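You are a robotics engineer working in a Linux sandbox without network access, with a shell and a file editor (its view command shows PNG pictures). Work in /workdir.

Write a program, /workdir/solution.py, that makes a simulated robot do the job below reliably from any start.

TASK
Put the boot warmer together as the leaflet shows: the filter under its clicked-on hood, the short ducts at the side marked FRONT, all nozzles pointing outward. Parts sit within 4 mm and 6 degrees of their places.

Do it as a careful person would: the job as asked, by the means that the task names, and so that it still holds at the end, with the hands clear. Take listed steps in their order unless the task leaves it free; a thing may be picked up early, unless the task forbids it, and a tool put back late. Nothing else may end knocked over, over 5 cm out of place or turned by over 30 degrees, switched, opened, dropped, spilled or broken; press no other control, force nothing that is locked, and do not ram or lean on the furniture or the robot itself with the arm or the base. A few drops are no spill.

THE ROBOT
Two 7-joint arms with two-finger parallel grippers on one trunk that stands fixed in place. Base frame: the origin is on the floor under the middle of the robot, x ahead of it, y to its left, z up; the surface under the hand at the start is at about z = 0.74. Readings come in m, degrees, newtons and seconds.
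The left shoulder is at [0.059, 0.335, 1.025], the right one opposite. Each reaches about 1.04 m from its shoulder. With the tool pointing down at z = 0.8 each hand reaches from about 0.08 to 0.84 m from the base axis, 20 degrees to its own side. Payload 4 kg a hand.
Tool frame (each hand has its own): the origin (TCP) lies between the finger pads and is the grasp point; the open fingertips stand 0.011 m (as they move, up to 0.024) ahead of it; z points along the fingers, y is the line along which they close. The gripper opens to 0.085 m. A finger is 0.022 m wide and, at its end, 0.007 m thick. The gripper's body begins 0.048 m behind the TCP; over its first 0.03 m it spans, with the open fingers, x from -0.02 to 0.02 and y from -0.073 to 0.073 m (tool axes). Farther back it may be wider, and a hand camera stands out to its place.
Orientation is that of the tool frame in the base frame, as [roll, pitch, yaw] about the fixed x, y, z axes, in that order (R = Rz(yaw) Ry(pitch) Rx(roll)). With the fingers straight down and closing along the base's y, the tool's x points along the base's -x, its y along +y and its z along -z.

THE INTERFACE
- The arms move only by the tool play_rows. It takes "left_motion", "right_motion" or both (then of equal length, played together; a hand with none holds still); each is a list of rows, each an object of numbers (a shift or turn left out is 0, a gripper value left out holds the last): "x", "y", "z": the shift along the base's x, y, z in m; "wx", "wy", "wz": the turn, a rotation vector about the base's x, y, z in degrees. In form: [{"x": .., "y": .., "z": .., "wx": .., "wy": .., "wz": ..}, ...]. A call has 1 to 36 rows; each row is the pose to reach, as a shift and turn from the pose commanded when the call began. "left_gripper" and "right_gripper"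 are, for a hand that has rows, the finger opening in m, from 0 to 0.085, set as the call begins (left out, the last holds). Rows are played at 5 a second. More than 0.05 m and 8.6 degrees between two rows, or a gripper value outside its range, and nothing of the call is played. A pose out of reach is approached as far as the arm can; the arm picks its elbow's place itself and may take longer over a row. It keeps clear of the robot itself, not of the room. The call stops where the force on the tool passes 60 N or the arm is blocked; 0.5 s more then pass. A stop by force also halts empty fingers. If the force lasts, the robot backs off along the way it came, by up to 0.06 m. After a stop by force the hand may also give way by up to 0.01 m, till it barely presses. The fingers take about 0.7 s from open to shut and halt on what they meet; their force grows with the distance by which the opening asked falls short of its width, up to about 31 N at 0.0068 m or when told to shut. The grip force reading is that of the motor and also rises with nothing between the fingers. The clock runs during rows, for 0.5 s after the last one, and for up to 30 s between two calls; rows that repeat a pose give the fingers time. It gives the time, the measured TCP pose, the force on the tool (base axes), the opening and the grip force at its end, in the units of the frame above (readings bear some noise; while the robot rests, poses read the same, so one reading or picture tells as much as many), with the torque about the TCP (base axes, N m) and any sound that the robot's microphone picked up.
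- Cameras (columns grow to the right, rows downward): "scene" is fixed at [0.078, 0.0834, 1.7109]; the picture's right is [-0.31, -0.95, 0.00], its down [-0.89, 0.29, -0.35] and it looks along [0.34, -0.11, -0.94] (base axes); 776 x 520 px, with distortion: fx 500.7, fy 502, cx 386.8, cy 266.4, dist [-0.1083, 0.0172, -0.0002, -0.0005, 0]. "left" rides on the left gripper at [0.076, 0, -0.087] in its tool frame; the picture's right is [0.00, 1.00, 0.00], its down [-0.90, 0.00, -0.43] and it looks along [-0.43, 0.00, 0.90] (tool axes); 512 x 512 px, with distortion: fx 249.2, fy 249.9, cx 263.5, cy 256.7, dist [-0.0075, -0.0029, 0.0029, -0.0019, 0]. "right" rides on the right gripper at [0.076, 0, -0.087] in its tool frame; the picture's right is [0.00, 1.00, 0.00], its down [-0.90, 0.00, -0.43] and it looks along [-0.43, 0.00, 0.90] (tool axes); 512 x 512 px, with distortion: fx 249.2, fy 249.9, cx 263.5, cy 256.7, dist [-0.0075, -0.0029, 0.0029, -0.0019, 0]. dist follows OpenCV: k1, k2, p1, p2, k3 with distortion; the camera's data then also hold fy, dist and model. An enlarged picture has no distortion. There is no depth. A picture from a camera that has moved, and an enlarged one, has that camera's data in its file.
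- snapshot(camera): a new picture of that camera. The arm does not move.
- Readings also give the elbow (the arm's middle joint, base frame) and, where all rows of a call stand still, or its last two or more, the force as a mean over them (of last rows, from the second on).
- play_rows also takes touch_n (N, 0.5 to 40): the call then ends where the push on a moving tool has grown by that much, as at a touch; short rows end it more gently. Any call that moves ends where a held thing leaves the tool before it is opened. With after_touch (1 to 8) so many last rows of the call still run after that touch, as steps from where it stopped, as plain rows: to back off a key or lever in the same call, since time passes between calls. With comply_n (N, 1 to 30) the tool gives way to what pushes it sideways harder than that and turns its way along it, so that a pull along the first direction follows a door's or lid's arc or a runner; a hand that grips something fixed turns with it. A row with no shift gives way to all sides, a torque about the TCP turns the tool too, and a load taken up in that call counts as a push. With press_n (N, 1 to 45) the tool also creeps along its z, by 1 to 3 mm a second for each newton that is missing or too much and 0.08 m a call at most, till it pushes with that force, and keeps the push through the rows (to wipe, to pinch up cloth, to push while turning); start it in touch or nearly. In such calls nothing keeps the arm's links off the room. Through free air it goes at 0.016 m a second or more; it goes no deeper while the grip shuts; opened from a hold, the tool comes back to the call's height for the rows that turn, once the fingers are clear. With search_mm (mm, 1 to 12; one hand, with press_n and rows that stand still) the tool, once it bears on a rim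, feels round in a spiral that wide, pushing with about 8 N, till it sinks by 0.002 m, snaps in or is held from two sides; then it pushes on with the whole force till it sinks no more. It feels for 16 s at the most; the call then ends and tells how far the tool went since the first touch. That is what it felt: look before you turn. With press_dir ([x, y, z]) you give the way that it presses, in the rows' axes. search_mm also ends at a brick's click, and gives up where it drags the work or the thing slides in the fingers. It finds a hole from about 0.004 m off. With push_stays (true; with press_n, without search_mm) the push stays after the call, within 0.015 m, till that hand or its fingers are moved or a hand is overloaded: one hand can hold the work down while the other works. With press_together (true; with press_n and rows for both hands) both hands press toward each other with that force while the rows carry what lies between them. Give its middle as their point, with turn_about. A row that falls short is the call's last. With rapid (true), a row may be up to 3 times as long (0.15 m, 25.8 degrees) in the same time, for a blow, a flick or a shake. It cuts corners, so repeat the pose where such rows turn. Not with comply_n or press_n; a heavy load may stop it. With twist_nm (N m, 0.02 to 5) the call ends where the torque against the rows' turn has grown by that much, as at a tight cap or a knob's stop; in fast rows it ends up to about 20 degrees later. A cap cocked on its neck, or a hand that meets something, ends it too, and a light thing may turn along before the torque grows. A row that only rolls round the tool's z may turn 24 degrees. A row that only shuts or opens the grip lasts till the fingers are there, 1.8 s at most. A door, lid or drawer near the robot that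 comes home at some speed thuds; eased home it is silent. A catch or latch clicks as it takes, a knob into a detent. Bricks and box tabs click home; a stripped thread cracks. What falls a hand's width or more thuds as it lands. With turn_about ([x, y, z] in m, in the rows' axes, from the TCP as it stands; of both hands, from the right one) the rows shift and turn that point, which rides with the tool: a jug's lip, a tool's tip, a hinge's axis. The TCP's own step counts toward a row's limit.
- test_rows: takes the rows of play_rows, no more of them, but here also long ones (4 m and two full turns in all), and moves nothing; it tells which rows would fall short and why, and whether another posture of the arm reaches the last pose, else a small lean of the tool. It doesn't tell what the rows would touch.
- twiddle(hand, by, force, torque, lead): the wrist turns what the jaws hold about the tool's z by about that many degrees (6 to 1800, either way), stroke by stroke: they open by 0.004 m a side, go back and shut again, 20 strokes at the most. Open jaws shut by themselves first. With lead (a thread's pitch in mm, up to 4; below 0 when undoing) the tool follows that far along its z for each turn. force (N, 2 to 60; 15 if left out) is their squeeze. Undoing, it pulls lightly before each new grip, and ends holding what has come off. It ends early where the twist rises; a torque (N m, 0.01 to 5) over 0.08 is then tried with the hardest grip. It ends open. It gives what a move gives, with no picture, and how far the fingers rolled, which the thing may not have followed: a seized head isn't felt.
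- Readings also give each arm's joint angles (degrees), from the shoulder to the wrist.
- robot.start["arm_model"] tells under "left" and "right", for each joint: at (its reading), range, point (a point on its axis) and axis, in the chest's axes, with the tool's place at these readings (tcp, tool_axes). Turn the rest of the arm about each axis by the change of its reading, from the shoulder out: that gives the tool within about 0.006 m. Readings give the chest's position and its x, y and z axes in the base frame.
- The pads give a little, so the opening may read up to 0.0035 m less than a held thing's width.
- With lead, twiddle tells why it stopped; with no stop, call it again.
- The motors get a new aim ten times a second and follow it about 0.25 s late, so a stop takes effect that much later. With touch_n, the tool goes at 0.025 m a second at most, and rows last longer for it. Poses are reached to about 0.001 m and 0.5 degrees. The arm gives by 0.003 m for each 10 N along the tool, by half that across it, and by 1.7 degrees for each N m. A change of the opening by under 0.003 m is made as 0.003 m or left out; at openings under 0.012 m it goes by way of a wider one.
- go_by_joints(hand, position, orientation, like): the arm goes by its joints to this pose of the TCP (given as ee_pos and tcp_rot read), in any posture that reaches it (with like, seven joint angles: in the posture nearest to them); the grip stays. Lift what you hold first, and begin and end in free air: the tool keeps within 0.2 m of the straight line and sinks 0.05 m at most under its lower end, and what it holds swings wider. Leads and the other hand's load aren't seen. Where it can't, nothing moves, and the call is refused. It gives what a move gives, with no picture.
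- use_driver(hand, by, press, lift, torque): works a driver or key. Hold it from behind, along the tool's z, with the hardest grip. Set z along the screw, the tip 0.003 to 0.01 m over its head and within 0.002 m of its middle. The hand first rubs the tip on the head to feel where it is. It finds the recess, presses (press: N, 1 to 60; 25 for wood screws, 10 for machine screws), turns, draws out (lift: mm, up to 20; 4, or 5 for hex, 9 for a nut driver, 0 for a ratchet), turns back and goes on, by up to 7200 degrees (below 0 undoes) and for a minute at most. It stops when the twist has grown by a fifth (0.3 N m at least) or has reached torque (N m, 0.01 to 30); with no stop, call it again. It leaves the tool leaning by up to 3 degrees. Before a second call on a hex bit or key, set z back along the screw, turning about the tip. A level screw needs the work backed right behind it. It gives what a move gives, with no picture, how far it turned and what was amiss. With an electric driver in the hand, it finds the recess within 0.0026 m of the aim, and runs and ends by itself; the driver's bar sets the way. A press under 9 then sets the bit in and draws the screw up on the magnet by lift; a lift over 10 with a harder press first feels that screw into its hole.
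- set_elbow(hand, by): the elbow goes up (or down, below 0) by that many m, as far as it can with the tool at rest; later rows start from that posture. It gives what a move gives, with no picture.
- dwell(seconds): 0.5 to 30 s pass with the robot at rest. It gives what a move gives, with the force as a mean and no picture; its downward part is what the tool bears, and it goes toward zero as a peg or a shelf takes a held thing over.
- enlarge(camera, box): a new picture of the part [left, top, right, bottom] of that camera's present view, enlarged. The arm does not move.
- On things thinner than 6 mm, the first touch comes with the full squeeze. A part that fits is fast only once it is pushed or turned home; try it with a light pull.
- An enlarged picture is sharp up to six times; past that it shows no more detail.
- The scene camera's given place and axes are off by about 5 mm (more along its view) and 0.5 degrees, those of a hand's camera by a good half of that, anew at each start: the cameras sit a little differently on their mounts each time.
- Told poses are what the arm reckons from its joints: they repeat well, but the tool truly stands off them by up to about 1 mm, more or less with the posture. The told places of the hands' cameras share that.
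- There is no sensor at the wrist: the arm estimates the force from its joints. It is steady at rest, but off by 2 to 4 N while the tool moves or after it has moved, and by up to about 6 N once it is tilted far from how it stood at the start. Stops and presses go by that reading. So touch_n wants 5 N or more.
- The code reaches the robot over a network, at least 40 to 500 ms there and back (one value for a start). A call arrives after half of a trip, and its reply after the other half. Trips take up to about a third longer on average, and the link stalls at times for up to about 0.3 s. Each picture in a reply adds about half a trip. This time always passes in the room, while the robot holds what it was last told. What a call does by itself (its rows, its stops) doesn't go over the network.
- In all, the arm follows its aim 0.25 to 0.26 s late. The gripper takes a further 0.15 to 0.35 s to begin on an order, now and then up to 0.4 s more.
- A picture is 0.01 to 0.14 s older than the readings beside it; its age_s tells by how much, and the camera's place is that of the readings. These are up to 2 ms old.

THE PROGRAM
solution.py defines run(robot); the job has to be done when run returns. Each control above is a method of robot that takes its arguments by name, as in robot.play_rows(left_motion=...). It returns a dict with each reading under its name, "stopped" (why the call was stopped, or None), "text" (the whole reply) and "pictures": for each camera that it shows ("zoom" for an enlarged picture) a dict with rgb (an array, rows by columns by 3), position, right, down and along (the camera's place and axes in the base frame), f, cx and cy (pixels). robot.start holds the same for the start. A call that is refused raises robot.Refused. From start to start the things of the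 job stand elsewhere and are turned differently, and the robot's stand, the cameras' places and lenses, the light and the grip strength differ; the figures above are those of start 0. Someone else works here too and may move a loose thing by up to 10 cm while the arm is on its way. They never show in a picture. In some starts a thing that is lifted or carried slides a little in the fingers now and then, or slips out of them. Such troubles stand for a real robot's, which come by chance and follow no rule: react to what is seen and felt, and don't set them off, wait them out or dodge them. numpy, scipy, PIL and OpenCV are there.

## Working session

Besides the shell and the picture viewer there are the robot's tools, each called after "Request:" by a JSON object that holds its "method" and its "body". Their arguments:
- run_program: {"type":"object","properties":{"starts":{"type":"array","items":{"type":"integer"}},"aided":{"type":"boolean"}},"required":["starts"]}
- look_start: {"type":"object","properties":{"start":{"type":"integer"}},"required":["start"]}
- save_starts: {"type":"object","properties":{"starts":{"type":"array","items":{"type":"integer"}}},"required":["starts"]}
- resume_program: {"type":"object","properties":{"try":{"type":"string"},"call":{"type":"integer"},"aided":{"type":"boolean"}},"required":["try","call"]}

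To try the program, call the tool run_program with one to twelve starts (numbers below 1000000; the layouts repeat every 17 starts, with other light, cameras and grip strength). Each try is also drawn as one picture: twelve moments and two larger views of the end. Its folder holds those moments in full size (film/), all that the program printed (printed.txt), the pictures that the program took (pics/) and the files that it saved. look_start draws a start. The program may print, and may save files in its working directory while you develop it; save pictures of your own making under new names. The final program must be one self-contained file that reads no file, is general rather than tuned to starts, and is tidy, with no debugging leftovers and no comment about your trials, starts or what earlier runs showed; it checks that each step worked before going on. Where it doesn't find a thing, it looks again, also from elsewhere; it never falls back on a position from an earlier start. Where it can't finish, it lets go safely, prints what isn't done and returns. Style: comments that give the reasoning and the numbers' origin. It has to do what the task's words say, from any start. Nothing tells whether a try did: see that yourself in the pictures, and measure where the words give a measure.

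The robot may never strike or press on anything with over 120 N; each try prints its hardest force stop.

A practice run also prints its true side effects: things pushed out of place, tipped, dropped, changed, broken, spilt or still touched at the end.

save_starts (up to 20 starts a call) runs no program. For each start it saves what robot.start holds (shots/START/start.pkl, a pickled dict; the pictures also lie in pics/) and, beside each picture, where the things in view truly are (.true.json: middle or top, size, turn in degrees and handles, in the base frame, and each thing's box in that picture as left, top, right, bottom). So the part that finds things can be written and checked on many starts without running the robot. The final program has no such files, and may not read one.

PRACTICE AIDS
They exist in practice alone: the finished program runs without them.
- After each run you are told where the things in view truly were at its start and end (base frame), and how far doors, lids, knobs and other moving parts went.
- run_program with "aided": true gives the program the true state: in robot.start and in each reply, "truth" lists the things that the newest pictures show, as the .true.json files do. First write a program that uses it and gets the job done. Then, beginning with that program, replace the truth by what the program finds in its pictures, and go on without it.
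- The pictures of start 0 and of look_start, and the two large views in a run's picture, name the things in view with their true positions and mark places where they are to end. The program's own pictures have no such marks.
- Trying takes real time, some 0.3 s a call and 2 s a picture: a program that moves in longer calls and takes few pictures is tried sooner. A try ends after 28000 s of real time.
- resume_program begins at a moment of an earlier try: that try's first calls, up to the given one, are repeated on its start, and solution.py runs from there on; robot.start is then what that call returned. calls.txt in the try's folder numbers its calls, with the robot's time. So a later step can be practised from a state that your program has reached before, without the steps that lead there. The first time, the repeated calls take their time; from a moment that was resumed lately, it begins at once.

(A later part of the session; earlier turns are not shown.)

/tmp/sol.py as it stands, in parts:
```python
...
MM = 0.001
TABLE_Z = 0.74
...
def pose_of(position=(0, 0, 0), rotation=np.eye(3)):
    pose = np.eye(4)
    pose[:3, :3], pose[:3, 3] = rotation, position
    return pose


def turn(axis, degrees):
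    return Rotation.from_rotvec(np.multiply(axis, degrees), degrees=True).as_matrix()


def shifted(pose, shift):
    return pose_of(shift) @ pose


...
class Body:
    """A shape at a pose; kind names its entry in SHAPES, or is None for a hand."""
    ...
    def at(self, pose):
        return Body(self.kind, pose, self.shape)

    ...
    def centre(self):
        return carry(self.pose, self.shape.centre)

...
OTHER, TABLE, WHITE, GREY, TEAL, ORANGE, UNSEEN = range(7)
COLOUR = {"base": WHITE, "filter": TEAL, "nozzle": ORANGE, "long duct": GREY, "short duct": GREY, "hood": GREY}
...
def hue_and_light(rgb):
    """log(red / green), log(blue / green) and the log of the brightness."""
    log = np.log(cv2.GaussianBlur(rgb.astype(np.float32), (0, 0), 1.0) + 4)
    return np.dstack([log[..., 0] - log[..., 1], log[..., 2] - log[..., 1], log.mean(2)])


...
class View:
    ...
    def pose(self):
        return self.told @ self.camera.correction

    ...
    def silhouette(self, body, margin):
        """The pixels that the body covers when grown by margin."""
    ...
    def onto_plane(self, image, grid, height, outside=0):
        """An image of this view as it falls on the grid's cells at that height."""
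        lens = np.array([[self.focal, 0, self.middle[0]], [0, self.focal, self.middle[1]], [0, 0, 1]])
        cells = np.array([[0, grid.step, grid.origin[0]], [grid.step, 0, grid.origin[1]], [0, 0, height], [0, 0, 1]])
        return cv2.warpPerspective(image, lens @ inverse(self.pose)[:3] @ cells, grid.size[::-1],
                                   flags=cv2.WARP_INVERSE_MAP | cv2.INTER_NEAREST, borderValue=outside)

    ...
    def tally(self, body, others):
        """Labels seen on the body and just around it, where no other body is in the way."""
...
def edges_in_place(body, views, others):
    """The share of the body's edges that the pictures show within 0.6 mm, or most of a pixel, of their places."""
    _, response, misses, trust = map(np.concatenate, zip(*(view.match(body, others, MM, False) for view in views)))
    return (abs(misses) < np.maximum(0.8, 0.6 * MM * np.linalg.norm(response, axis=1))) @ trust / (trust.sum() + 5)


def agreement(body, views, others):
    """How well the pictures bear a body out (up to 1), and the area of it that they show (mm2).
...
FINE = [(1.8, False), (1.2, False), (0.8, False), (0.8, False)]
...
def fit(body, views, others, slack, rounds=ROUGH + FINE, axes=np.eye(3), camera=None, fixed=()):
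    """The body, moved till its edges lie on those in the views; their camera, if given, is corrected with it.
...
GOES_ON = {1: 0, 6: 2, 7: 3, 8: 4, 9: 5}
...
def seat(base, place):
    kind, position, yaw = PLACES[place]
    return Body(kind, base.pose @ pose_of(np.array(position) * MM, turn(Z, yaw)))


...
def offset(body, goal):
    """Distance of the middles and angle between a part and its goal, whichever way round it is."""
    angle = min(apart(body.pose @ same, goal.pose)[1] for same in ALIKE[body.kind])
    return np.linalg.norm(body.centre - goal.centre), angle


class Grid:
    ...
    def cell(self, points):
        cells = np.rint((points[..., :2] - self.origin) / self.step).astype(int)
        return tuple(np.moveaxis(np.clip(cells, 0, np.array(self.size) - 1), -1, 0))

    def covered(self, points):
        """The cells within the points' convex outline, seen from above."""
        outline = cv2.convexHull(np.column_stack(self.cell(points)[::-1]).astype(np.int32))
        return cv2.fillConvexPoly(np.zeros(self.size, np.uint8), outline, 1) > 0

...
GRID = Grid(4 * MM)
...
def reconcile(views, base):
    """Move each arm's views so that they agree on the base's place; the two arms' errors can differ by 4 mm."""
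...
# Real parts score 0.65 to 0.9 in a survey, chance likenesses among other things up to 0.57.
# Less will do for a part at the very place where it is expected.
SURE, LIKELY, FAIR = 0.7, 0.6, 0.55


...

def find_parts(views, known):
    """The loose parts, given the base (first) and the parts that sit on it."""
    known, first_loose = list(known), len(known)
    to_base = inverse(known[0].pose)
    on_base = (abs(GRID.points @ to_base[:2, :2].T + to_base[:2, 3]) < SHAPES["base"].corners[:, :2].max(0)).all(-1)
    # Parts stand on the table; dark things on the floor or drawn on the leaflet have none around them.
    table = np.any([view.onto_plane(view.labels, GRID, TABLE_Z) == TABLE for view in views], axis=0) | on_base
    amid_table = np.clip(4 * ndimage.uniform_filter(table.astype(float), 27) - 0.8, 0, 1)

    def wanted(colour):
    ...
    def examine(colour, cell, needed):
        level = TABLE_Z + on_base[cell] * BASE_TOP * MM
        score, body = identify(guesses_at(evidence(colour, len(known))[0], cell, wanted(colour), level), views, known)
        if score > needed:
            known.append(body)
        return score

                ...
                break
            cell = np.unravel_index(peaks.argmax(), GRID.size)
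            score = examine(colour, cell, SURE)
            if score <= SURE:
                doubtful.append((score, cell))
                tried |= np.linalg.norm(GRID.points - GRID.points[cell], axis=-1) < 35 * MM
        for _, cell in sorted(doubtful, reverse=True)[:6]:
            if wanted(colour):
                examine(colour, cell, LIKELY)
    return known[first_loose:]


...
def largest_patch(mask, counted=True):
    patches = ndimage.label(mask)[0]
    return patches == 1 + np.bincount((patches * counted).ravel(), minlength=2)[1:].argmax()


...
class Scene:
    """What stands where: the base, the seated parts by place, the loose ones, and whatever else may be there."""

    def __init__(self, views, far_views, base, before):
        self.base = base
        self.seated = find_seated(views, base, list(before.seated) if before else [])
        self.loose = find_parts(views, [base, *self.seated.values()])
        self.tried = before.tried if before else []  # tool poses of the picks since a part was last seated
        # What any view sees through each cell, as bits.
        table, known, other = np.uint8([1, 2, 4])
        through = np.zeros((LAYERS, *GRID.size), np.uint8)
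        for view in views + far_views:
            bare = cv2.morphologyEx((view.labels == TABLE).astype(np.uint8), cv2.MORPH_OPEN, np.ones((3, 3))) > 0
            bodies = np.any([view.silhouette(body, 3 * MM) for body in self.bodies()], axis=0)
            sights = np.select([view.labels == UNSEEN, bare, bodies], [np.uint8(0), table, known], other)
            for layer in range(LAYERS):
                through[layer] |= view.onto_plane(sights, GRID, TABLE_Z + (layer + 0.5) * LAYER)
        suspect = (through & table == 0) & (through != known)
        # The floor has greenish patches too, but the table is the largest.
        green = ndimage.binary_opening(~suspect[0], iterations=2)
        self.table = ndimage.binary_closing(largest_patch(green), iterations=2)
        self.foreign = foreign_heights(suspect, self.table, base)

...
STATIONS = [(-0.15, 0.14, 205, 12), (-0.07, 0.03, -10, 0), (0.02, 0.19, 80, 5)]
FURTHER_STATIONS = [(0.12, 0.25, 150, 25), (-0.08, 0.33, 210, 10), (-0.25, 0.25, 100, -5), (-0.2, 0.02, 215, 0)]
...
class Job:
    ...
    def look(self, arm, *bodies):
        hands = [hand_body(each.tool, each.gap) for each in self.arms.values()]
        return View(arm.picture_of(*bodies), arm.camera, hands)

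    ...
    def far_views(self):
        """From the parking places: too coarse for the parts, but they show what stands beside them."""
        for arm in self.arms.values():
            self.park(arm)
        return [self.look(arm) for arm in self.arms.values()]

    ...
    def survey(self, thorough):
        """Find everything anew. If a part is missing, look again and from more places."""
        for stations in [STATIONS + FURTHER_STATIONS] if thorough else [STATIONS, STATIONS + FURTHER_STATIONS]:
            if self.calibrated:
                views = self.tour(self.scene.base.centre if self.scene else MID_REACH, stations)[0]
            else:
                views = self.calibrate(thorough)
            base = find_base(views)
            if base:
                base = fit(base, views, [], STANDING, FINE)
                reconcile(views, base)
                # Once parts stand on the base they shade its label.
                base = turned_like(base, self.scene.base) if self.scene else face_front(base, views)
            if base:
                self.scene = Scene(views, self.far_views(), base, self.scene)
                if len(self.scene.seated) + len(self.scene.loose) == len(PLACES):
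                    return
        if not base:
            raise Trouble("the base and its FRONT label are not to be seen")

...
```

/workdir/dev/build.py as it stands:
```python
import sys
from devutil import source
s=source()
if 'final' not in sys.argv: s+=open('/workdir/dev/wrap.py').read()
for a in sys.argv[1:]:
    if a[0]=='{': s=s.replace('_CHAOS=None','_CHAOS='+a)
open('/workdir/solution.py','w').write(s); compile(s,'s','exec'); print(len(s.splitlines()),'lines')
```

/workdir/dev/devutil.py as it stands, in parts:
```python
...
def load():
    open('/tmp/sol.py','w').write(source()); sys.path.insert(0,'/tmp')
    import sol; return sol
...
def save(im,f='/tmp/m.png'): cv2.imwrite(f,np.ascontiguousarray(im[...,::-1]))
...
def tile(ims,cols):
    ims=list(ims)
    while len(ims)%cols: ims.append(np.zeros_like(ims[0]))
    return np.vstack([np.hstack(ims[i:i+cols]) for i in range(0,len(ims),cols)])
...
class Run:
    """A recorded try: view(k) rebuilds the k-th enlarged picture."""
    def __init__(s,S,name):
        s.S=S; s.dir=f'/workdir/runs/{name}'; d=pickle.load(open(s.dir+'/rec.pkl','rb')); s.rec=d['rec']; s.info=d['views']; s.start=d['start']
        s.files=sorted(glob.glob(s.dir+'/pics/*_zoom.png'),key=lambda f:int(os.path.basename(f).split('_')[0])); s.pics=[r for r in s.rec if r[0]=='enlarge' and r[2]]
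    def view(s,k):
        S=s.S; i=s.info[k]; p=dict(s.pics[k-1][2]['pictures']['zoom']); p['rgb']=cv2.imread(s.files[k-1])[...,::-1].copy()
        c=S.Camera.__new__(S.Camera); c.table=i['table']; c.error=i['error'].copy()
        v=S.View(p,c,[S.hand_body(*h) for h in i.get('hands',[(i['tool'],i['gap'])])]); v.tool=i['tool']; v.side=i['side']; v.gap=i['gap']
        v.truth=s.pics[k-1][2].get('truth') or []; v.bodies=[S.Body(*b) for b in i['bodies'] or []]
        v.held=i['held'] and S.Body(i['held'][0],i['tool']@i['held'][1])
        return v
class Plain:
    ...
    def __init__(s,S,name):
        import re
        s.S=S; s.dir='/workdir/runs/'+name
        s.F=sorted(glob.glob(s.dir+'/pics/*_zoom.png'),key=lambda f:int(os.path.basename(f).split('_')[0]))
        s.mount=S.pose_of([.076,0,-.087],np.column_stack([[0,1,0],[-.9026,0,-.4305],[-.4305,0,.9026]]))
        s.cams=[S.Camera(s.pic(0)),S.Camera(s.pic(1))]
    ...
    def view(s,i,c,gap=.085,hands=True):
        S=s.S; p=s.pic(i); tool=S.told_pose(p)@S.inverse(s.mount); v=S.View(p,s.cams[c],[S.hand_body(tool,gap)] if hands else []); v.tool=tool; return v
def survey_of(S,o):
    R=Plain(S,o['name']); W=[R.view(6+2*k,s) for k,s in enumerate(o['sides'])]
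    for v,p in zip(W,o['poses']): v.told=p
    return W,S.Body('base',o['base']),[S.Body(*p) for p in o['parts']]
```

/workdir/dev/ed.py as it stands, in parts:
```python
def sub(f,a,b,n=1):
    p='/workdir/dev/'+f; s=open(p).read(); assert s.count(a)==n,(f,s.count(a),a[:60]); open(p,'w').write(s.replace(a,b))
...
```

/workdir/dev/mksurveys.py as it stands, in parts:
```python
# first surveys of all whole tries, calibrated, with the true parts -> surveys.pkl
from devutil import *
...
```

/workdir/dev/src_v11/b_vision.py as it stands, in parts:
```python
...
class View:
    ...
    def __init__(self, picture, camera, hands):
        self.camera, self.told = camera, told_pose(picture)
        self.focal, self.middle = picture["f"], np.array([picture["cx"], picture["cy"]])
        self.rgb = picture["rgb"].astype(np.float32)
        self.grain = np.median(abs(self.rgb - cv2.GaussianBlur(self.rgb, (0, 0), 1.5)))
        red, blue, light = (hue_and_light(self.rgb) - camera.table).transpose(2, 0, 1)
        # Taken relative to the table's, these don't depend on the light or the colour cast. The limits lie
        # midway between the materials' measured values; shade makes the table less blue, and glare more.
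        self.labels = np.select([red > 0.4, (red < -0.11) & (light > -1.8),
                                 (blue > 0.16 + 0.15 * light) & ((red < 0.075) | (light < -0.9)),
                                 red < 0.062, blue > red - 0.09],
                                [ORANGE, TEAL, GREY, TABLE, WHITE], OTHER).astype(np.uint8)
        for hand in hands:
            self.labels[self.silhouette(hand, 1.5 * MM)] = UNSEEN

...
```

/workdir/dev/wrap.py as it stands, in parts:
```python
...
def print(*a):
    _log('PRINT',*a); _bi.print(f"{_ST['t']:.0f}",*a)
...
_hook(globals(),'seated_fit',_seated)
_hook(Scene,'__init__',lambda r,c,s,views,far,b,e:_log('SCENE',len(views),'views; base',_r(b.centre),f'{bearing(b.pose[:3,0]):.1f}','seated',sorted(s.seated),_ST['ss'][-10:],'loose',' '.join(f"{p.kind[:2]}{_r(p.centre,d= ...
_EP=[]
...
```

```bash
cd /workdir/dev && cat > t74.py <<'EOF'
# pixel colours by true material
from devutil import *
from multiprocessing import Pool
S=load(); cv2.setNumThreads(1)
from sol import *
D=pickle.load(open('surveys.pkl','rb'))
def one(o):
    W,b,P=survey_of(S,o); B=[b]+P; acc={'grey':[],'table':[],'base':[]}; rng=np.random.default_rng(0)
    table=np.sum([v.onto_plane(v.labels,GRID,TABLE_Z)==TABLE for v in W],0)>0
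    hull=GRID.points[ndimage.binary_erosion(GRID.covered(GRID.points[largest_patch(ndimage.binary_opening(table,iterations=2))]),iterations=4)]
    for v in W:
        f=hue_and_light(v.rgb)-v.camera.table; sil=[v.silhouette(p,2*MM) for p in B]; n=np.sum(sil,0); seen=v.labels!=UNSEEN
        for p,s in zip(B,sil):
            m=ndimage.binary_erosion(v.silhouette(p,0)&(n==1)&seen,iterations=2)
            if COLOUR[p.kind]==GREY: acc['grey'].append(f[m])
            if p is b: acc['base'].append(f[m])
        near=np.any([v.silhouette(p,9*MM) for p in P if p.centre[0]<b.centre[0]+.02],0)&ndimage.binary_erosion((n==0)&seen,iterations=2)
        r,c=np.nonzero(near); rays=np.c_[(np.c_[c,r]-v.middle)/v.focal,np.ones(len(r))]@v.pose[:3,:3].T; pts=v.pose[:3,3]+rays*((TABLE_Z-v.pose[2,3])/rays[:,2])[:,None]
        ok=GRID.covered(hull)[GRID.cell(pts)]&(pts[:,0]<b.centre[0]+.06)&(abs(pts[:,1]-b.centre[1])<.3); acc['table'].append(f[r[ok],c[ok]])
    sc=[]
    for p in P:
        O=[q for q in B if q is not p]; on,ar=sum(v.tally(p,O) for v in W); sc.append((o['name'],p.kind,agreement(p,W,O)[0],edges_in_place(p,W,O),on/on.sum()))
    return {k:rng.permutation(np.vstack(v))[:12000] for k,v in acc.items()},sc
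out=Pool(2).map(one,D,1); pickle.dump(out,open('/tmp/t74.pkl','wb'))
np.set_printoptions(suppress=True,precision=2,linewidth=160)
for s in sorted([s for o in out for s in o[1]],key=lambda s:s[2])[:22]: print(s[0],s[1],round(s[2],2),round(s[3],2),s[4])
EOF
OMP_NUM_THREADS=1 timeout 3000 python3 t74.py
cat > t75.py <<'EOF'
from devutil import *
out=pickle.load(open('/tmp/t74.pkl','rb'))
A={k:np.vstack([o[0][k] for o in out]) for k in ('grey','table','base')}
bad=[o[0]['grey'] for o in out if o[1][0][0].endswith('7002')][0]
ims=[]
for lo,hi in ((-.2,.6),(-.4,-.2),(-.6,-.4),(-.8,-.6),(-1,-.8),(-1.4,-1)):
    ch=[]
    for k in ('base','table','grey'):
        v=A[k]; v=v[(v[:,2]>lo)&(v[:,2]<=hi)]; h=np.histogram2d(-v[:,1],v[:,0],bins=(160,160),range=((-.45,.35),(-.25,.55)))[0]; ch.append(np.log1p(h)/np.log(3000))
    im=cv2.resize((np.dstack(ch).clip(0,1)**.6*255).astype(np.uint8),None,fx=3,fy=3,interpolation=0)
    v=bad[(bad[:,2]>lo)&(bad[:,2]<=hi)][::3]; im[((.45-v[:,1])*600).astype(int).clip(0,479),((v[:,0]+.25)*600).astype(int).clip(0,479)]=255
    for a in np.arange(-.2,.55,.1): cv2.putText(im,f'{a:.1f}',(int((a+.25)*600)-10,475),0,.4,(255,255,0))
    for a in np.arange(-.3,.45,.1): cv2.putText(im,f'{a:.1f}',(0,int((.45-a)*600)+4),0,.4,(255,255,0))
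    y=int((.45-.16-.15*(lo+min(hi,0))/2)*600); im[y,::3]=(255,255,0); im[::3,int((.062+.25)*600)]=(255,255,0)
    cv2.putText(im,f'light {lo}..{hi}',(250,20),0,.6,(255,255,0)); ims.append(im)
save(tile(ims,3))
EOF
python3 t75.py
```

```text
039_start7002 short duct 0.54 0.6 [0.28 0.14 0.09 0.48 0.   0.  ]
033_start3415 short duct 0.64 0.6 [0.14 0.12 0.06 0.68 0.   0.  ]
018_start46 short duct 0.65 0.52 [0.   0.14 0.07 0.79 0.   0.  ]
026_start3401 short duct 0.66 0.5 [0.03 0.1  0.03 0.83 0.   0.01]
039_start7003 short duct 0.67 0.46 [0.03 0.08 0.01 0.88 0.   0.  ]
032_start6009 short duct 0.67 0.42 [0.   0.06 0.02 0.93 0.   0.  ]
039_start7005 short duct 0.67 0.55 [0.03 0.12 0.03 0.8  0.   0.01]
037_start271828 short duct 0.67 0.63 [0.12 0.1  0.06 0.72 0.   0.  ]
020_start67 short duct 0.67 0.47 [0.02 0.08 0.03 0.88 0.   0.  ]
033_start3412 short duct 0.67 0.55 [0.01 0.09 0.08 0.82 0.   0.  ]
038_start3429 short duct 0.68 0.53 [0.01 0.14 0.03 0.82 0.   0.  ]
025_start89 short duct 0.68 0.47 [0.01 0.09 0.01 0.89 0.   0.  ]
038_start314159 short duct 0.69 0.48 [0.02 0.07 0.02 0.89 0.   0.  ]
025_start93 short duct 0.69 0.45 [0.   0.06 0.01 0.93 0.   0.  ]
018_start49 short duct 0.69 0.64 [0.11 0.1  0.04 0.74 0.   0.  ]
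034_start3418 short duct 0.69 0.54 [0.04 0.11 0.   0.84 0.   0.01]
020_start74 short duct 0.69 0.57 [0.01 0.12 0.04 0.82 0.   0.  ]
033_start3414 short duct 0.7 0.49 [0.   0.09 0.01 0.9  0.   0.  ]
025_start91 short duct 0.7 0.56 [0.02 0.11 0.03 0.84 0.   0.  ]
020_start73 short duct 0.7 0.49 [0.01 0.08 0.01 0.9  0.   0.  ]
021_start78 short duct 0.7 0.48 [0.02 0.05 0.01 0.92 0.   0.  ]
025_start86 short duct 0.7 0.56 [0.01 0.11 0.04 0.84 0.   0.01]
```

View /tmp/m.png

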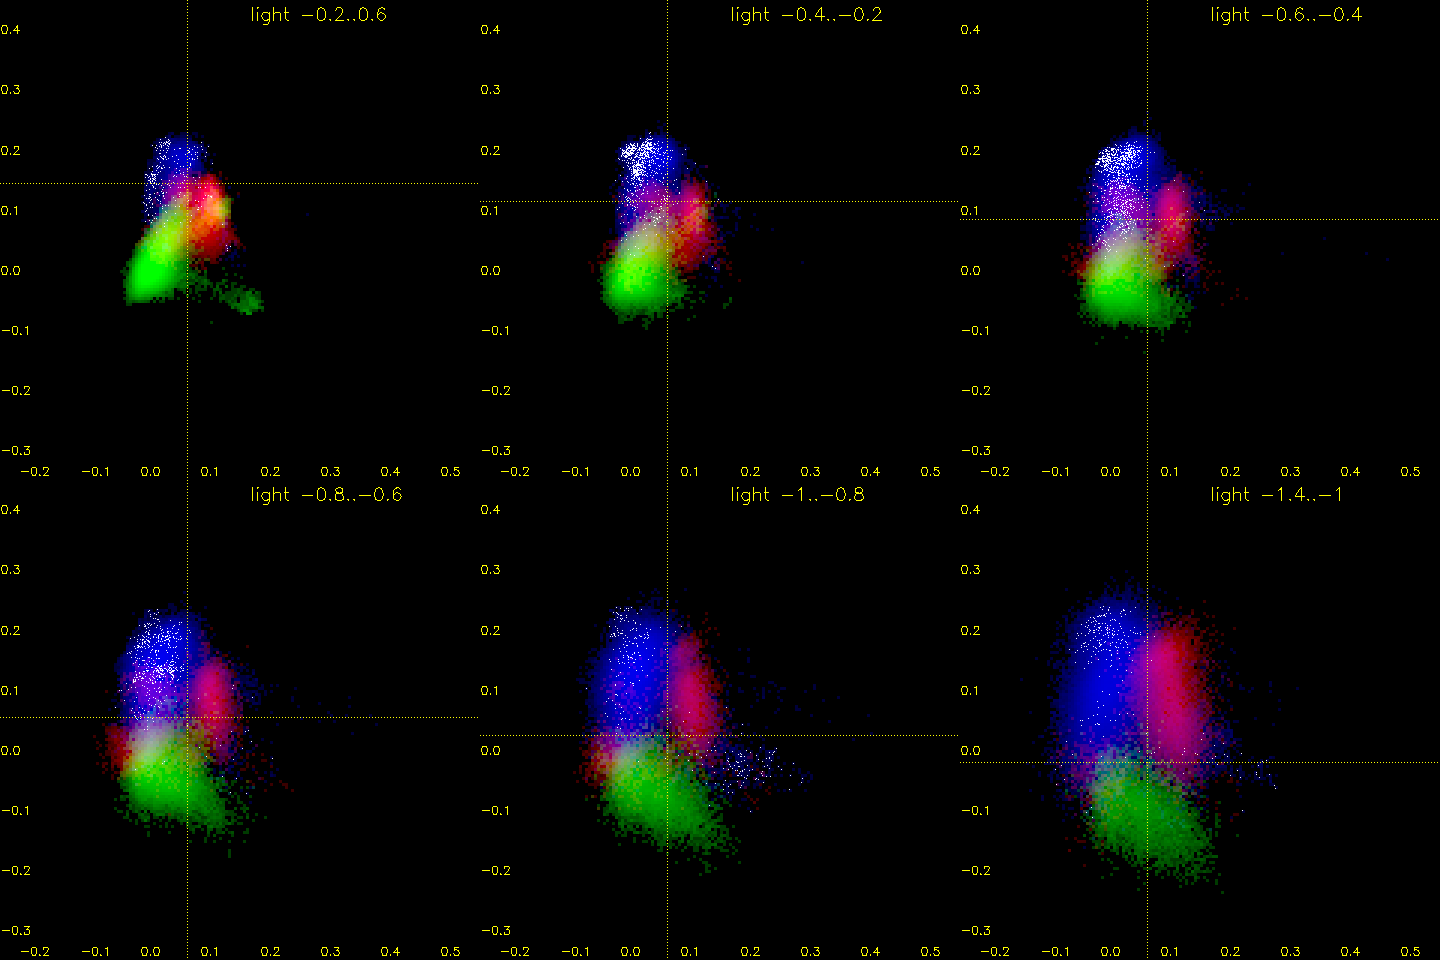

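```bash
cd /workdir/dev && cat > t76.py <<'EOF'
import re,glob,numpy as np,collections,ast
np.set_printoptions(suppress=True,precision=2,linewidth=170)
A=collections.defaultdict(list)
for f in sorted(glob.glob('/workdir/runs/0*/log.txt')):
    n=f.split('/')[-2]
    if n<'019': continue
    for l in open(f):
        if m:=re.search(r'refit ([a-z ]+) \[.*?\] \S+ (\[.*?\])',l): A['refit '+m[1]].append((max(ast.literal_eval(m[2])),n))
        if m:=re.search(r'seated\? ([a-z ]+) (\S+)',l): A['seated '+m[1]].append((float(m[2]),n))
        if m:=re.search(r' n \d+ (\S+) (\S+) (\S+)',l): A['held'].append(((float(m[2])+float(m[3]))/2,n))
        if m:=re.search(r'SCENE.*seated (\[.*?\]) (\[.*?\])',l):
            s,v=ast.literal_eval(m[1]),ast.literal_eval(m[2])
            for p in s:
                if not (p==0 and 1 in s or 2<=p<6 and p+4 in s): A['survey '+['filter','hood','long','long','short','short','noz','noz','noz','noz'][p]].append((abs(v[p]),n))
            for p in range(10):
                if p not in s: A['EMPTY '+['filter','hood','long','long','short','short','noz','noz','noz','noz'][p]].append((abs(v[p]),n))
for k,v in sorted(A.items()):
    v.sort(reverse=k[0]=='E'); print(k,len(v),np.array([x[0] for x in v[:8]]),'median',np.median([x[0] for x in v]).round(2),v[0][1])
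EOF
python3 t76.py
```

```text
EMPTY filter 79 [0.49 0.29 0.24 0.22 0.22 0.21 0.21 0.21] median 0.14 021_start76
EMPTY hood 92 [0.22 0.21 0.19 0.18 0.15 0.15 0.15 0.14] median 0.11 021_start76
EMPTY long 231 [0.17 0.16 0.16 0.16 0.15 0.15 0.15 0.15] median 0.11 021_start82
EMPTY noz 655 [0.23 0.23 0.21 0.2  0.19 0.19 0.19 0.18] median 0.07 021_start78
EMPTY short 278 [0.36 0.24 0.21 0.21 0.21 0.2  0.2  0.2 ] median 0.15 021_start77
held 758 [0.62 0.65 0.68 0.69 0.71 0.71 0.72 0.72] median 0.86 021_start80
refit base 580 [0.62 0.63 0.64 0.64 0.7  0.71 0.71 0.73] median 0.9 021_start81
refit filter 77 [0.71 0.76 0.77 0.81 0.83 0.88 0.88 0.88] median 0.94 021_start82
refit hood 87 [0.66 0.73 0.77 0.8  0.8  0.81 0.82 0.83] median 0.93 025_start91
refit long duct 148 [0.68 0.8  0.82 0.83 0.83 0.84 0.84 0.85] median 0.93 020_start67
refit nozzle 378 [0.82 0.84 0.85 0.86 0.86 0.86 0.86 0.87] median 0.94 024_start81
refit short duct 258 [0.8  0.81 0.82 0.84 0.85 0.86 0.86 0.87] median 0.94 036_start3431
seated filter 55 [0.83 0.83 0.87 0.88 0.88 0.88 0.88 0.88] median 0.92 033_start3414
seated hood 55 [0.73 0.85 0.85 0.86 0.86 0.86 0.87 0.87] median 0.91 021_start80
seated long duct 108 [0.75 0.77 0.78 0.78 0.79 0.79 0.79 0.8 ] median 0.87 025_start92
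seated nozzle 210 [0.63 0.69 0.7  0.71 0.71 0.72 0.73 0.73] median 0.85 021_start77
seated short duct 106 [0.73 0.74 0.74 0.75 0.76 0.76 0.76 0.76] median 0.83 025_start88
survey filter 13 [0.58 0.64 0.67 0.71 0.75 0.75 0.78 0.78] median 0.78 021_start76
survey hood 145 [0.72 0.72 0.72 0.72 0.73 0.73 0.73 0.74] median 0.84 023_start76
survey long 78 [0.59 0.6  0.6  0.6  0.61 0.61 0.62 0.62] median 0.75 023_start76
survey noz 293 [0.71 0.77 0.78 0.78 0.78 0.78 0.79 0.79] median 0.86 038_start314159
survey short 68 [0.7  0.71 0.71 0.71 0.72 0.72 0.72 0.72] median 0.76 021_start81
```

```bash
cd /workdir/dev && cat > t77.py <<'EOF'
from devutil import *
out=pickle.load(open('/tmp/t74.pkl','rb'))
A={k:np.vstack([o[0][k] for o in out]) for k in ('grey','table','base')}
g=A['grey']; A['tinted']=g[(g[:,0]>.1)&(g[:,2]>-1.2)]
b=[o[0]['grey'] for o in out if o[1][0][0].endswith('7002')][0]; A['7002']=b[(b[:,0]>.062)&(b[:,2]>-1.2)]
t=A['table']; A['shade']=t[(t[:,0]>.05)&(t[:,2]<-.6)]
R={'now':lambda r,b,l:(b>.16+.15*l)&((r<.075)|(l<-.9))}
for k in (.4,.6,.8):
  for r0 in (0.03,.06):
    for L in (-.9,-.7,-.5):
        R[f'k{k} r{r0} L{L}']=lambda r,b,l,k=k,r0=r0,L=L:(b+k*np.maximum(r-r0,0)>.16+.15*l)&((r<.075)|(l<-.9)|((r>.14)&(l<L)))
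R['k.6 all-.7']=lambda r,b,l:(b+.6*np.maximum(r-.05,0)>.16+.15*l)&((r<.075)|(l<-.7))
R['k.6 all-.75']=lambda r,b,l:(b+.6*np.maximum(r-.05,0)>.16+.15*l)&((r<.075)|(l<-.75))
R['slant']=lambda r,b,l:(b+.7*np.maximum(r-.06,0)>.16+.15*l)&((r<.075)|(l<-.9+2*np.maximum(r-.06,0)))
print({k:len(v) for k,v in A.items()})
for n,f in R.items(): print(n.ljust(20),{k:round(float(f(*v.T).mean()*100),1) for k,v in A.items()})
EOF
python3 t77.py
```

```text
{'grey': 1116000, 'table': 1116000, 'base': 1116000, 'tinted': 4763, '7002': 828, 'shade': 16435}
now                  {'grey': 96.4, 'table': 0.0, 'base': 8.3, 'tinted': 28.1, '7002': 16.1, 'shade': 0.2}
k0.4 r0.03 L-0.9     {'grey': 96.6, 'table': 0.0, 'base': 8.4, 'tinted': 40.9, '7002': 42.4, 'shade': 0.6}
k0.4 r0.03 L-0.7     {'grey': 96.6, 'table': 0.0, 'base': 8.4, 'tinted': 45.1, '7002': 50.2, 'shade': 0.6}
k0.4 r0.03 L-0.5     {'grey': 96.6, 'table': 0.0, 'base': 8.4, 'tinted': 49.0, '7002': 51.1, 'shade': 0.6}
k0.4 r0.06 L-0.9     {'grey': 96.5, 'table': 0.0, 'base': 8.3, 'tinted': 39.6, '7002': 39.3, 'shade': 0.3}
k0.4 r0.06 L-0.7     {'grey': 96.5, 'table': 0.0, 'base': 8.3, 'tinted': 43.1, '7002': 44.0, 'shade': 0.3}
k0.4 r0.06 L-0.5     {'grey': 96.5, 'table': 0.0, 'base': 8.3, 'tinted': 46.9, '7002': 44.8, 'shade': 0.3}
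k0.6 r0.03 L-0.9     {'grey': 96.7, 'table': 0.0, 'base': 8.5, 'tinted': 42.7, '7002': 44.8, 'shade': 1.1}
k0.6 r0.03 L-0.7     {'grey': 96.7, 'table': 0.0, 'base': 8.5, 'tinted': 48.6, '7002': 60.9, 'shade': 1.1}
k0.6 r0.03 L-0.5     {'grey': 96.7, 'table': 0.0, 'base': 8.5, 'tinted': 52.6, '7002': 61.7, 'shade': 1.1}
k0.6 r0.06 L-0.9     {'grey': 96.5, 'table': 0.0, 'base': 8.3, 'tinted': 41.3, '7002': 42.1, 'shade': 0.4}
k0.6 r0.06 L-0.7     {'grey': 96.5, 'table': 0.0, 'base': 8.3, 'tinted': 46.4, '7002': 54.7, 'shade': 0.4}
k0.6 r0.06 L-0.5     {'grey': 96.5, 'table': 0.0, 'base': 8.4, 'tinted': 50.2, '7002': 55.6, 'shade': 0.4}
k0.8 r0.03 L-0.9     {'grey': 96.7, 'table': 0.1, 'base': 8.6, 'tinted': 43.7, '7002': 47.0, 'shade': 2.4}
k0.8 r0.03 L-0.7     {'grey': 96.7, 'table': 0.1, 'base': 8.6, 'tinted': 50.1, '7002': 64.9, 'shade': 2.4}
k0.8 r0.03 L-0.5     {'grey': 96.8, 'table': 0.1, 'base': 8.6, 'tinted': 54.4, '7002': 65.7, 'shade': 2.4}
k0.8 r0.06 L-0.9     {'grey': 96.5, 'table': 0.0, 'base': 8.3, 'tinted': 42.5, '7002': 44.2, 'shade': 0.5}
k0.8 r0.06 L-0.7     {'grey': 96.5, 'table': 0.0, 'base': 8.4, 'tinted': 48.4, '7002': 60.5, 'shade': 0.5}
k0.8 r0.06 L-0.5     {'grey': 96.6, 'table': 0.0, 'base': 8.4, 'tinted': 52.4, '7002': 61.4, 'shade': 0.5}
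k.6 all-.7           {'grey': 96.7, 'table': 0.0, 'base': 9.6, 'tinted': 57.7, '7002': 60.9, 'shade': 0.7}
k.6 all-.75          {'grey': 96.7, 'table': 0.0, 'base': 9.3, 'tinted': 54.0, '7002': 59.2, 'shade': 0.7}
slant                {'grey': 96.6, 'table': 0.0, 'base': 8.9, 'tinted': 53.4, '7002': 59.8, 'shade': 0.5}
```

```bash
cd /workdir/dev && cat > /tmp/e.py <<'EOF'
from ed import *
sub('src/b_vision.py','''        # Taken relative to the table's, these don't depend on the light or the colour cast. The limits lie
        # midway between the materials' measured values; shade makes the table less blue, and glare more.
        self.labels = np.select([red > 0.4, (red < -0.11) & (light > -1.8),
                                 (blue > 0.16 + 0.15 * light) & ((red < 0.075) | (light < -0.9)),
''','''        # In the shade, light thrown back by a nozzle makes its neighbours redder and, by this much, less blue.
        tint = 0.7 * np.maximum(red - 0.05, 0)
        # Taken relative to the table's, the values don't depend on the light or the colour cast. The limits lie
        # midway between the materials' measured values; shade makes the table less blue, and glare more.
        self.labels = np.select([red > 0.4, (red < -0.11) & (light > -1.8),
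                                 (blue + tint > 0.16 + 0.15 * light) & ((red < 0.075) | (light < 2 * tint - 0.9)),
''')
EOF
PYTHONPATH=.:$PYTHONPATH python3 /tmp/e.py; cp /tmp/t74.pkl /tmp/t74_old.pkl; OMP_NUM_THREADS=1 python3 t74.py | head -8; python3 - <<'EOF'
import pickle,numpy as np
a,b=([s for o in pickle.load(open(f,'rb')) for s in o[1]] for f in('/tmp/t74_old.pkl','/tmp/t74.pkl'))
for k in {s[1] for s in a}:
    d=np.array([y[2]-x[2] for x,y in zip(a,b) if x[1]==k]); print(k,d.min().round(3),d.mean().round(3),d.max().round(3),'lowest',min(y[2] for y in b if y[1]==k).round(2))
EOF
grep -l stray_area t*.py looks.py mklooks.py
```

```text
039_start7002 short duct 0.65 0.6 [0.07 0.14 0.09 0.7  0.   0.  ]
018_start46 short duct 0.66 0.52 [0.   0.14 0.06 0.79 0.   0.  ]
039_start7003 short duct 0.67 0.46 [0.02 0.08 0.01 0.89 0.   0.  ]
032_start6009 short duct 0.67 0.42 [0.   0.06 0.02 0.93 0.   0.  ]
026_start3401 short duct 0.67 0.5 [0.01 0.1  0.02 0.85 0.   0.01]
020_start67 short duct 0.68 0.47 [0.02 0.08 0.03 0.88 0.   0.  ]
038_start3429 short duct 0.68 0.53 [0.01 0.14 0.03 0.83 0.   0.  ]
025_start89 short duct 0.68 0.47 [0.01 0.09 0.01 0.89 0.   0.  ]
long duct -0.007 0.001 0.007 lowest 0.7
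short duct -0.006 0.002 0.108 lowest 0.65
filter 0.0 0.0 0.001 lowest 0.74
nozzle 0.0 0.001 0.009 lowest 0.72
hood -0.001 0.001 0.007 lowest 0.75
t14.py
t18.py
t29.py
t7.py
```

```bash
cd /workdir/dev && cat > t78.py <<'EOF'
# would a part that sits too high pass as seated?
from devutil import *
import re,ast
from multiprocessing import Pool
S=load(); cv2.setNumThreads(1)
from sol import *
jobs=[]
for f in sorted(glob.glob('/workdir/runs/0*/log.txt')):
    n=f.split('/')[-2]; seen=set()
    if n<'021' or not os.path.exists(f[:-7]+'rec.pkl'): continue
    for l in open(f):
        if m:=re.search(r'p(\d+)\] SCENE (\d+) views; base (\[.*?\]) (\S+) seated (\[.*?\])',l):
            s=tuple(ast.literal_eval(m[5]))
            if s and s not in seen and (len(s)<10 or len(jobs)%3==0): jobs.append((n,int(m[1]),int(m[2]),ast.literal_eval(m[3]),float(m[4]),s)); seen.add(s)
def one(j):
    n,p,k,c,yaw,s=j; R=Run(S,n); cams={}
    try: W=[R.view(i) for i in range(p-1-k,p-1)]
    except Exception: return []
    if len(R.files)!=len(R.pics): return []
    for v in W: v.camera=cams.setdefault(v.side,v.camera)
    b=Body('base',pose_of([c[0]*MM,c[1]*MM,TABLE_Z],turn(Z,yaw))); reconcile(W,b); out=[]
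    for pl in s:
        if any(GOES_ON.get(q)==pl for q in s): continue
        O=[b]+[seat(b,q) for q in s if q!=pl and (pl,q)!=(1,0)]; row=[]
        for d in (0,4,8,15):
            g=seat(b,pl); g=g.at(shifted(g.pose,-d*MM*Z)); body=fit(g,W,O,(2,2,2,2,2,3),[(3,False)]+FINE); dist,ang=offset(body,g)
            row.append(agreement(body,W,O)[0]*(dist<3*MM and ang<4))
        out.append((g.kind,row))
    return out
np.set_printoptions(suppress=True,precision=2,linewidth=170)
A=[x for r in Pool(2).map(one,jobs,1) for x in r]
for k in sorted({a[0] for a in A}):
    v=np.array([a[1] for a in A if a[0]==k]); print(k,len(v),'true lowest',np.sort(v[:,0])[:4],*[f'| {d} mm high {np.sort(v[:,i])[-3:]}' for i,d in ((1,4),(2,8),(3,15))])
EOF
OMP_NUM_THREADS=1 timeout 3000 python3 t78.py
```

```text
filter 8 true lowest [0.64 0.73 0.73 0.75] | 4 mm high [0.75 0.76 0.76] | 8 mm high [0.   0.64 0.67] | 15 mm high [0.21 0.24 0.7 ]
hood 30 true lowest [0.81 0.82 0.83 0.83] | 4 mm high [0.82 0.84 0.91] | 8 mm high [0.76 0.76 0.77] | 15 mm high [0. 0. 0.]
long duct 27 true lowest [0.69 0.7  0.71 0.72] | 4 mm high [0.75 0.76 0.76] | 8 mm high [0.66 0.67 0.68] | 15 mm high [0.58 0.58 0.61]
nozzle 26 true lowest [0.81 0.82 0.83 0.84] | 4 mm high [0.85 0.87 0.88] | 8 mm high [0. 0. 0.] | 15 mm high [0.51 0.52 0.52]
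short duct 24 true lowest [0.71 0.72 0.72 0.72] | 4 mm high [0.73 0.77 0.79] | 8 mm high [0. 0. 0.] | 15 mm high [0.54 0.54 0.54]
```

```bash
cd /workdir/dev && cat > /tmp/e.py <<'EOF'
from ed import *
sub('src/c_scene.py','''# Less will do for a part at the very place where it is expected.
SURE, LIKELY, FAIR = 0.7, 0.6, 0.55
''','''# Less will do for a part at the very place where it is expected, and less still as a reason for a close look.
SURE, LIKELY, FAIR, POSSIBLE = 0.7, 0.6, 0.55, 0.45
''')
sub('src/c_scene.py','''def find_parts(views, known):
    """The loose parts, given the base (first) and the parts that sit on it."""''','''def find_parts(views, known, least):
    """The loose parts that score over least, best first, given the base (first) and the parts that sit on it."""''')
sub('src/c_scene.py','examine(colour, cell, LIKELY)','examine(colour, cell, least)')
sub('src/c_scene.py','def __init__(self, views, far_views, base, before):','def __init__(self, views, far_views, base, before, least):')
sub('src/c_scene.py','find_parts(views, [base, *self.seated.values()])','find_parts(views, [base, *self.seated.values()], least)')
sub('src/f_job.py','''        """Find everything anew. If a part is missing, look again and from more places."""
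        for stations in [STATIONS + FURTHER_STATIONS] if thorough else [STATIONS, STATIONS + FURTHER_STATIONS]:
''','''        """Find everything anew.

        If a part is missing, look again from more places and settle for its best likeness: nothing is gripped
        before a close look has borne it out.
        """
        quick, wide = (STATIONS, LIKELY), (STATIONS + FURTHER_STATIONS, POSSIBLE)
        for stations, least in [wide] if thorough else [quick, wide]:
''')
sub('src/f_job.py','Scene(views, self.far_views(), base, self.scene)','Scene(views, self.far_views(), base, self.scene, least)')
EOF
PYTHONPATH=.:$PYTHONPATH python3 /tmp/e.py; cat > t79.py <<'EOF'
# find_parts on all first surveys
from devutil import *
from multiprocessing import Pool
S=load(); cv2.setNumThreads(1)
from sol import *
D=pickle.load(open('surveys.pkl','rb'))[int(sys.argv[1]) if len(sys.argv)>1 else 0:]
def one(o):
    W,b,T=survey_of(S,o); P=find_parts(W,[b],LIKELY); bad=[]
    for t in T:
        c=[offset(p,t) for p in P if p.kind==t.kind]; d=min(c,default=(1,0))
        if d[0]>2*MM or d[1]>5: bad.append((t.kind,round(d[0]*1e3,1),round(d[1])))
    return o['name'],len(P),bad
out=Pool(2).map(one,D,1); print(len(out),'surveys'); [print(o) for o in out if o[2]]
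EOF
OMP_NUM_THREADS=1 timeout 3000 python3 t79.py
```

```text
Still running in the background as job /tmp/bash_jobs.1000/e7ba3c3113cf (pid 10692).
```

```bash
cat /tmp/bash_jobs.1000/e7ba3c3113cf/stdout /tmp/bash_jobs.1000/e7ba3c3113cf/stderr; cd /workdir/dev; cat t29.py
```

```text
93 surveys
('020_start71', 10, [('long duct', np.float64(1.3), 5)])
('025_start86', 10, [('long duct', np.float64(0.4), 7)])
('025_start91', 10, [('hood', np.float64(6.5), 0)])
('038_start314159', 10, [('long duct', np.float64(1.8), 178)])
('039_start7001', 10, [('long duct', np.float64(1.0), 6)])
('039_start7005', 10, [('long duct', np.float64(0.4), 6)])
# stray_area on all recorded checks, with the scene rebuilt from the recorded survey views
from devutil import *
from multiprocessing import Pool
S=load(); cv2.setNumThreads(1)
def one(name):
    R=Run(S,name); out=[]; sc=None
    surveys={int(l.split(']')[0].split(' p')[-1]):int(l.split('SCENE ')[1].split()[0]) for l in open(R.dir+'/log.txt') if 'SCENE' in l}
    whole=[k for k in sorted(R.info) if R.pics[k-1][1]['box']==[0,0,512,512] and k>2]
    insurvey=set(j for k,n in surveys.items() for j in [j for j in whole if j<=k][-n-2:])
    for k in whole:
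        if k in surveys and k+1 in R.info:
            ks=[j for j in whole if j<=k][-surveys[k]-2:]; views=[R.view(j) for j in ks]; B=R.view(k+1).bodies
            for v in views: v.camera.error=[i['error'] for j,i in R.info.items() if j>=k-1 and i['side']==v.side][0]
            S.find_seated=lambda *a:{}; S.find_parts=lambda *a:B[1:]
            sc=S.Scene(views[:-2],views[-2:],B[0],None)
        elif sc and k not in insurvey:
            v=R.view(k); sc.base=v.bodies[0]; sc.loose=v.bodies[1:]
            a=sc.stray_area(v,[v.held] if v.held else [])
            if a>100: out.append((k,int(a)))
    return name,out
names=[os.path.basename(d) for g in sys.argv[1:] for d in sorted(glob.glob('/workdir/runs/'+g))]
with Pool(2) as p:
    for o in p.imap(one,names): print(*o)
```

```bash
cd /workdir/dev && sed -i 's/B\[0\],None)/B[0],None,.6)/' t29.py && OMP_NUM_THREADS=1 timeout 560 python3 t29.py '033_start34*' '036_*' '025_start8*' 018_start49 2>&1 | tail -22; python3 build.py && sed -i 's/tint = 0.7 \* /tint = 0.0 * /' ../solution.py && grep -n "tint = " ../solution.py; sed -i "s/lambda r,c,s,views,far,b,e:/lambda r,c,s,views,far,b,e,least:/" wrap.py ../solution.py; grep -c "far,b,e,least" wrap.py ../solution.py
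```

```text
033_start3409 []
033_start3410 []
033_start3411 []
033_start3412 []
033_start3413 []
033_start3414 []
033_start3415 []
033_start3416 []
036_start3419 []
036_start3426 []
036_start3428 []
036_start3431 []
025_start83 []
025_start84 []
025_start85 []
025_start86 []
025_start87 []
025_start88 []
025_start89 []
018_start49 []
2012 lines
306:        tint = 0.0 * np.maximum(red - 0.05, 0)
wrap.py:1
../solution.py:1
```

Request:
{"method": "run_program", "body": {"starts": [7002], "aided": true}}

```text
start 7002: the program ran to its end; ended at 1255 s after 542 calls; force stops 0; side effects: none; picture: runs/040_start7002/film.png
truly, at the start (base frame, m): boot warmer base middle [0.493, 0.019, 0.768], turned -98.0 degrees; long air duct middle [0.546, 0.18, 0.8], turned -55.0 degrees; orange nozzle middle [0.397, 0.165, 0.784], turned -88.0 degrees; long air duct middle [0.526, -0.155, 0.8], turned 153.0 degrees; orange nozzle middle [0.331, -0.163, 0.784], turned -35.0 degrees; short air duct middle [0.447, 0.224, 0.773], turned -110.0 degrees; orange nozzle middle [0.276, 0.239, 0.784], turned 40.0 degrees; short air duct middle [0.449, -0.29, 0.773], turned 152.0 degrees; orange nozzle middle [0.316, -0.26, 0.784], turned -101.0 degrees; charcoal filter middle [0.346, 0.079, 0.765], turned 122.0 degrees; filter hood middle [0.34, 0.007, 0.75], turned 106.0 degrees; boot warmer leaflet middle [0.718, 0.047, 0.873], turned -84.0 degrees; silver stud middle [0.309, -0.385, 0.762], turned -90.0 degrees; red heel stud middle [0.309, -0.43, 0.765], turned -90.0 degrees; short stud block middle [0.309, -0.43, 0.749], turned -90.0 degrees; yellow toe cleat middle [0.309, -0.475, 0.762], turned -90.0 degrees
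truly, at the end (base frame, m): boot warmer base middle [0.493, 0.019, 0.768], turned -98.0 degrees; long air duct middle [0.543, 0.077, 0.84], turned -98.0 degrees; orange nozzle middle [0.555, 0.076, 0.929], turned 82.0 degrees; long air duct middle [0.526, -0.05, 0.84], turned 82.0 degrees; orange nozzle middle [0.537, -0.052, 0.929], turned 82.0 degrees; short air duct middle [0.46, 0.088, 0.813], turned -98.0 degrees; orange nozzle middle [0.448, 0.09, 0.874], turned -98.0 degrees; short air duct middle [0.443, -0.038, 0.813], turned -98.0 degrees; orange nozzle middle [0.431, -0.037, 0.874], turned -98.0 degrees; charcoal filter middle [0.493, 0.019, 0.787], turned -98.0 degrees; filter hood middle [0.493, 0.019, 0.807], turned 82.0 degrees; silver stud middle [0.309, -0.592, 0.762], turned -90.0 degrees; long stud block middle [0.309, -0.66, 0.749], turned -90.0 degrees; yellow toe cleat middle [0.309, -0.475, 0.762], turned -90.0 degrees; red heel stud middle [0.309, -0.43, 0.765], turned -90.0 degrees; short stud block middle [0.309, -0.43, 0.749], turned -90.0 degrees
385 Looking again: the hood slipped out of the fingers.
1254 The boot warmer is put together.
```

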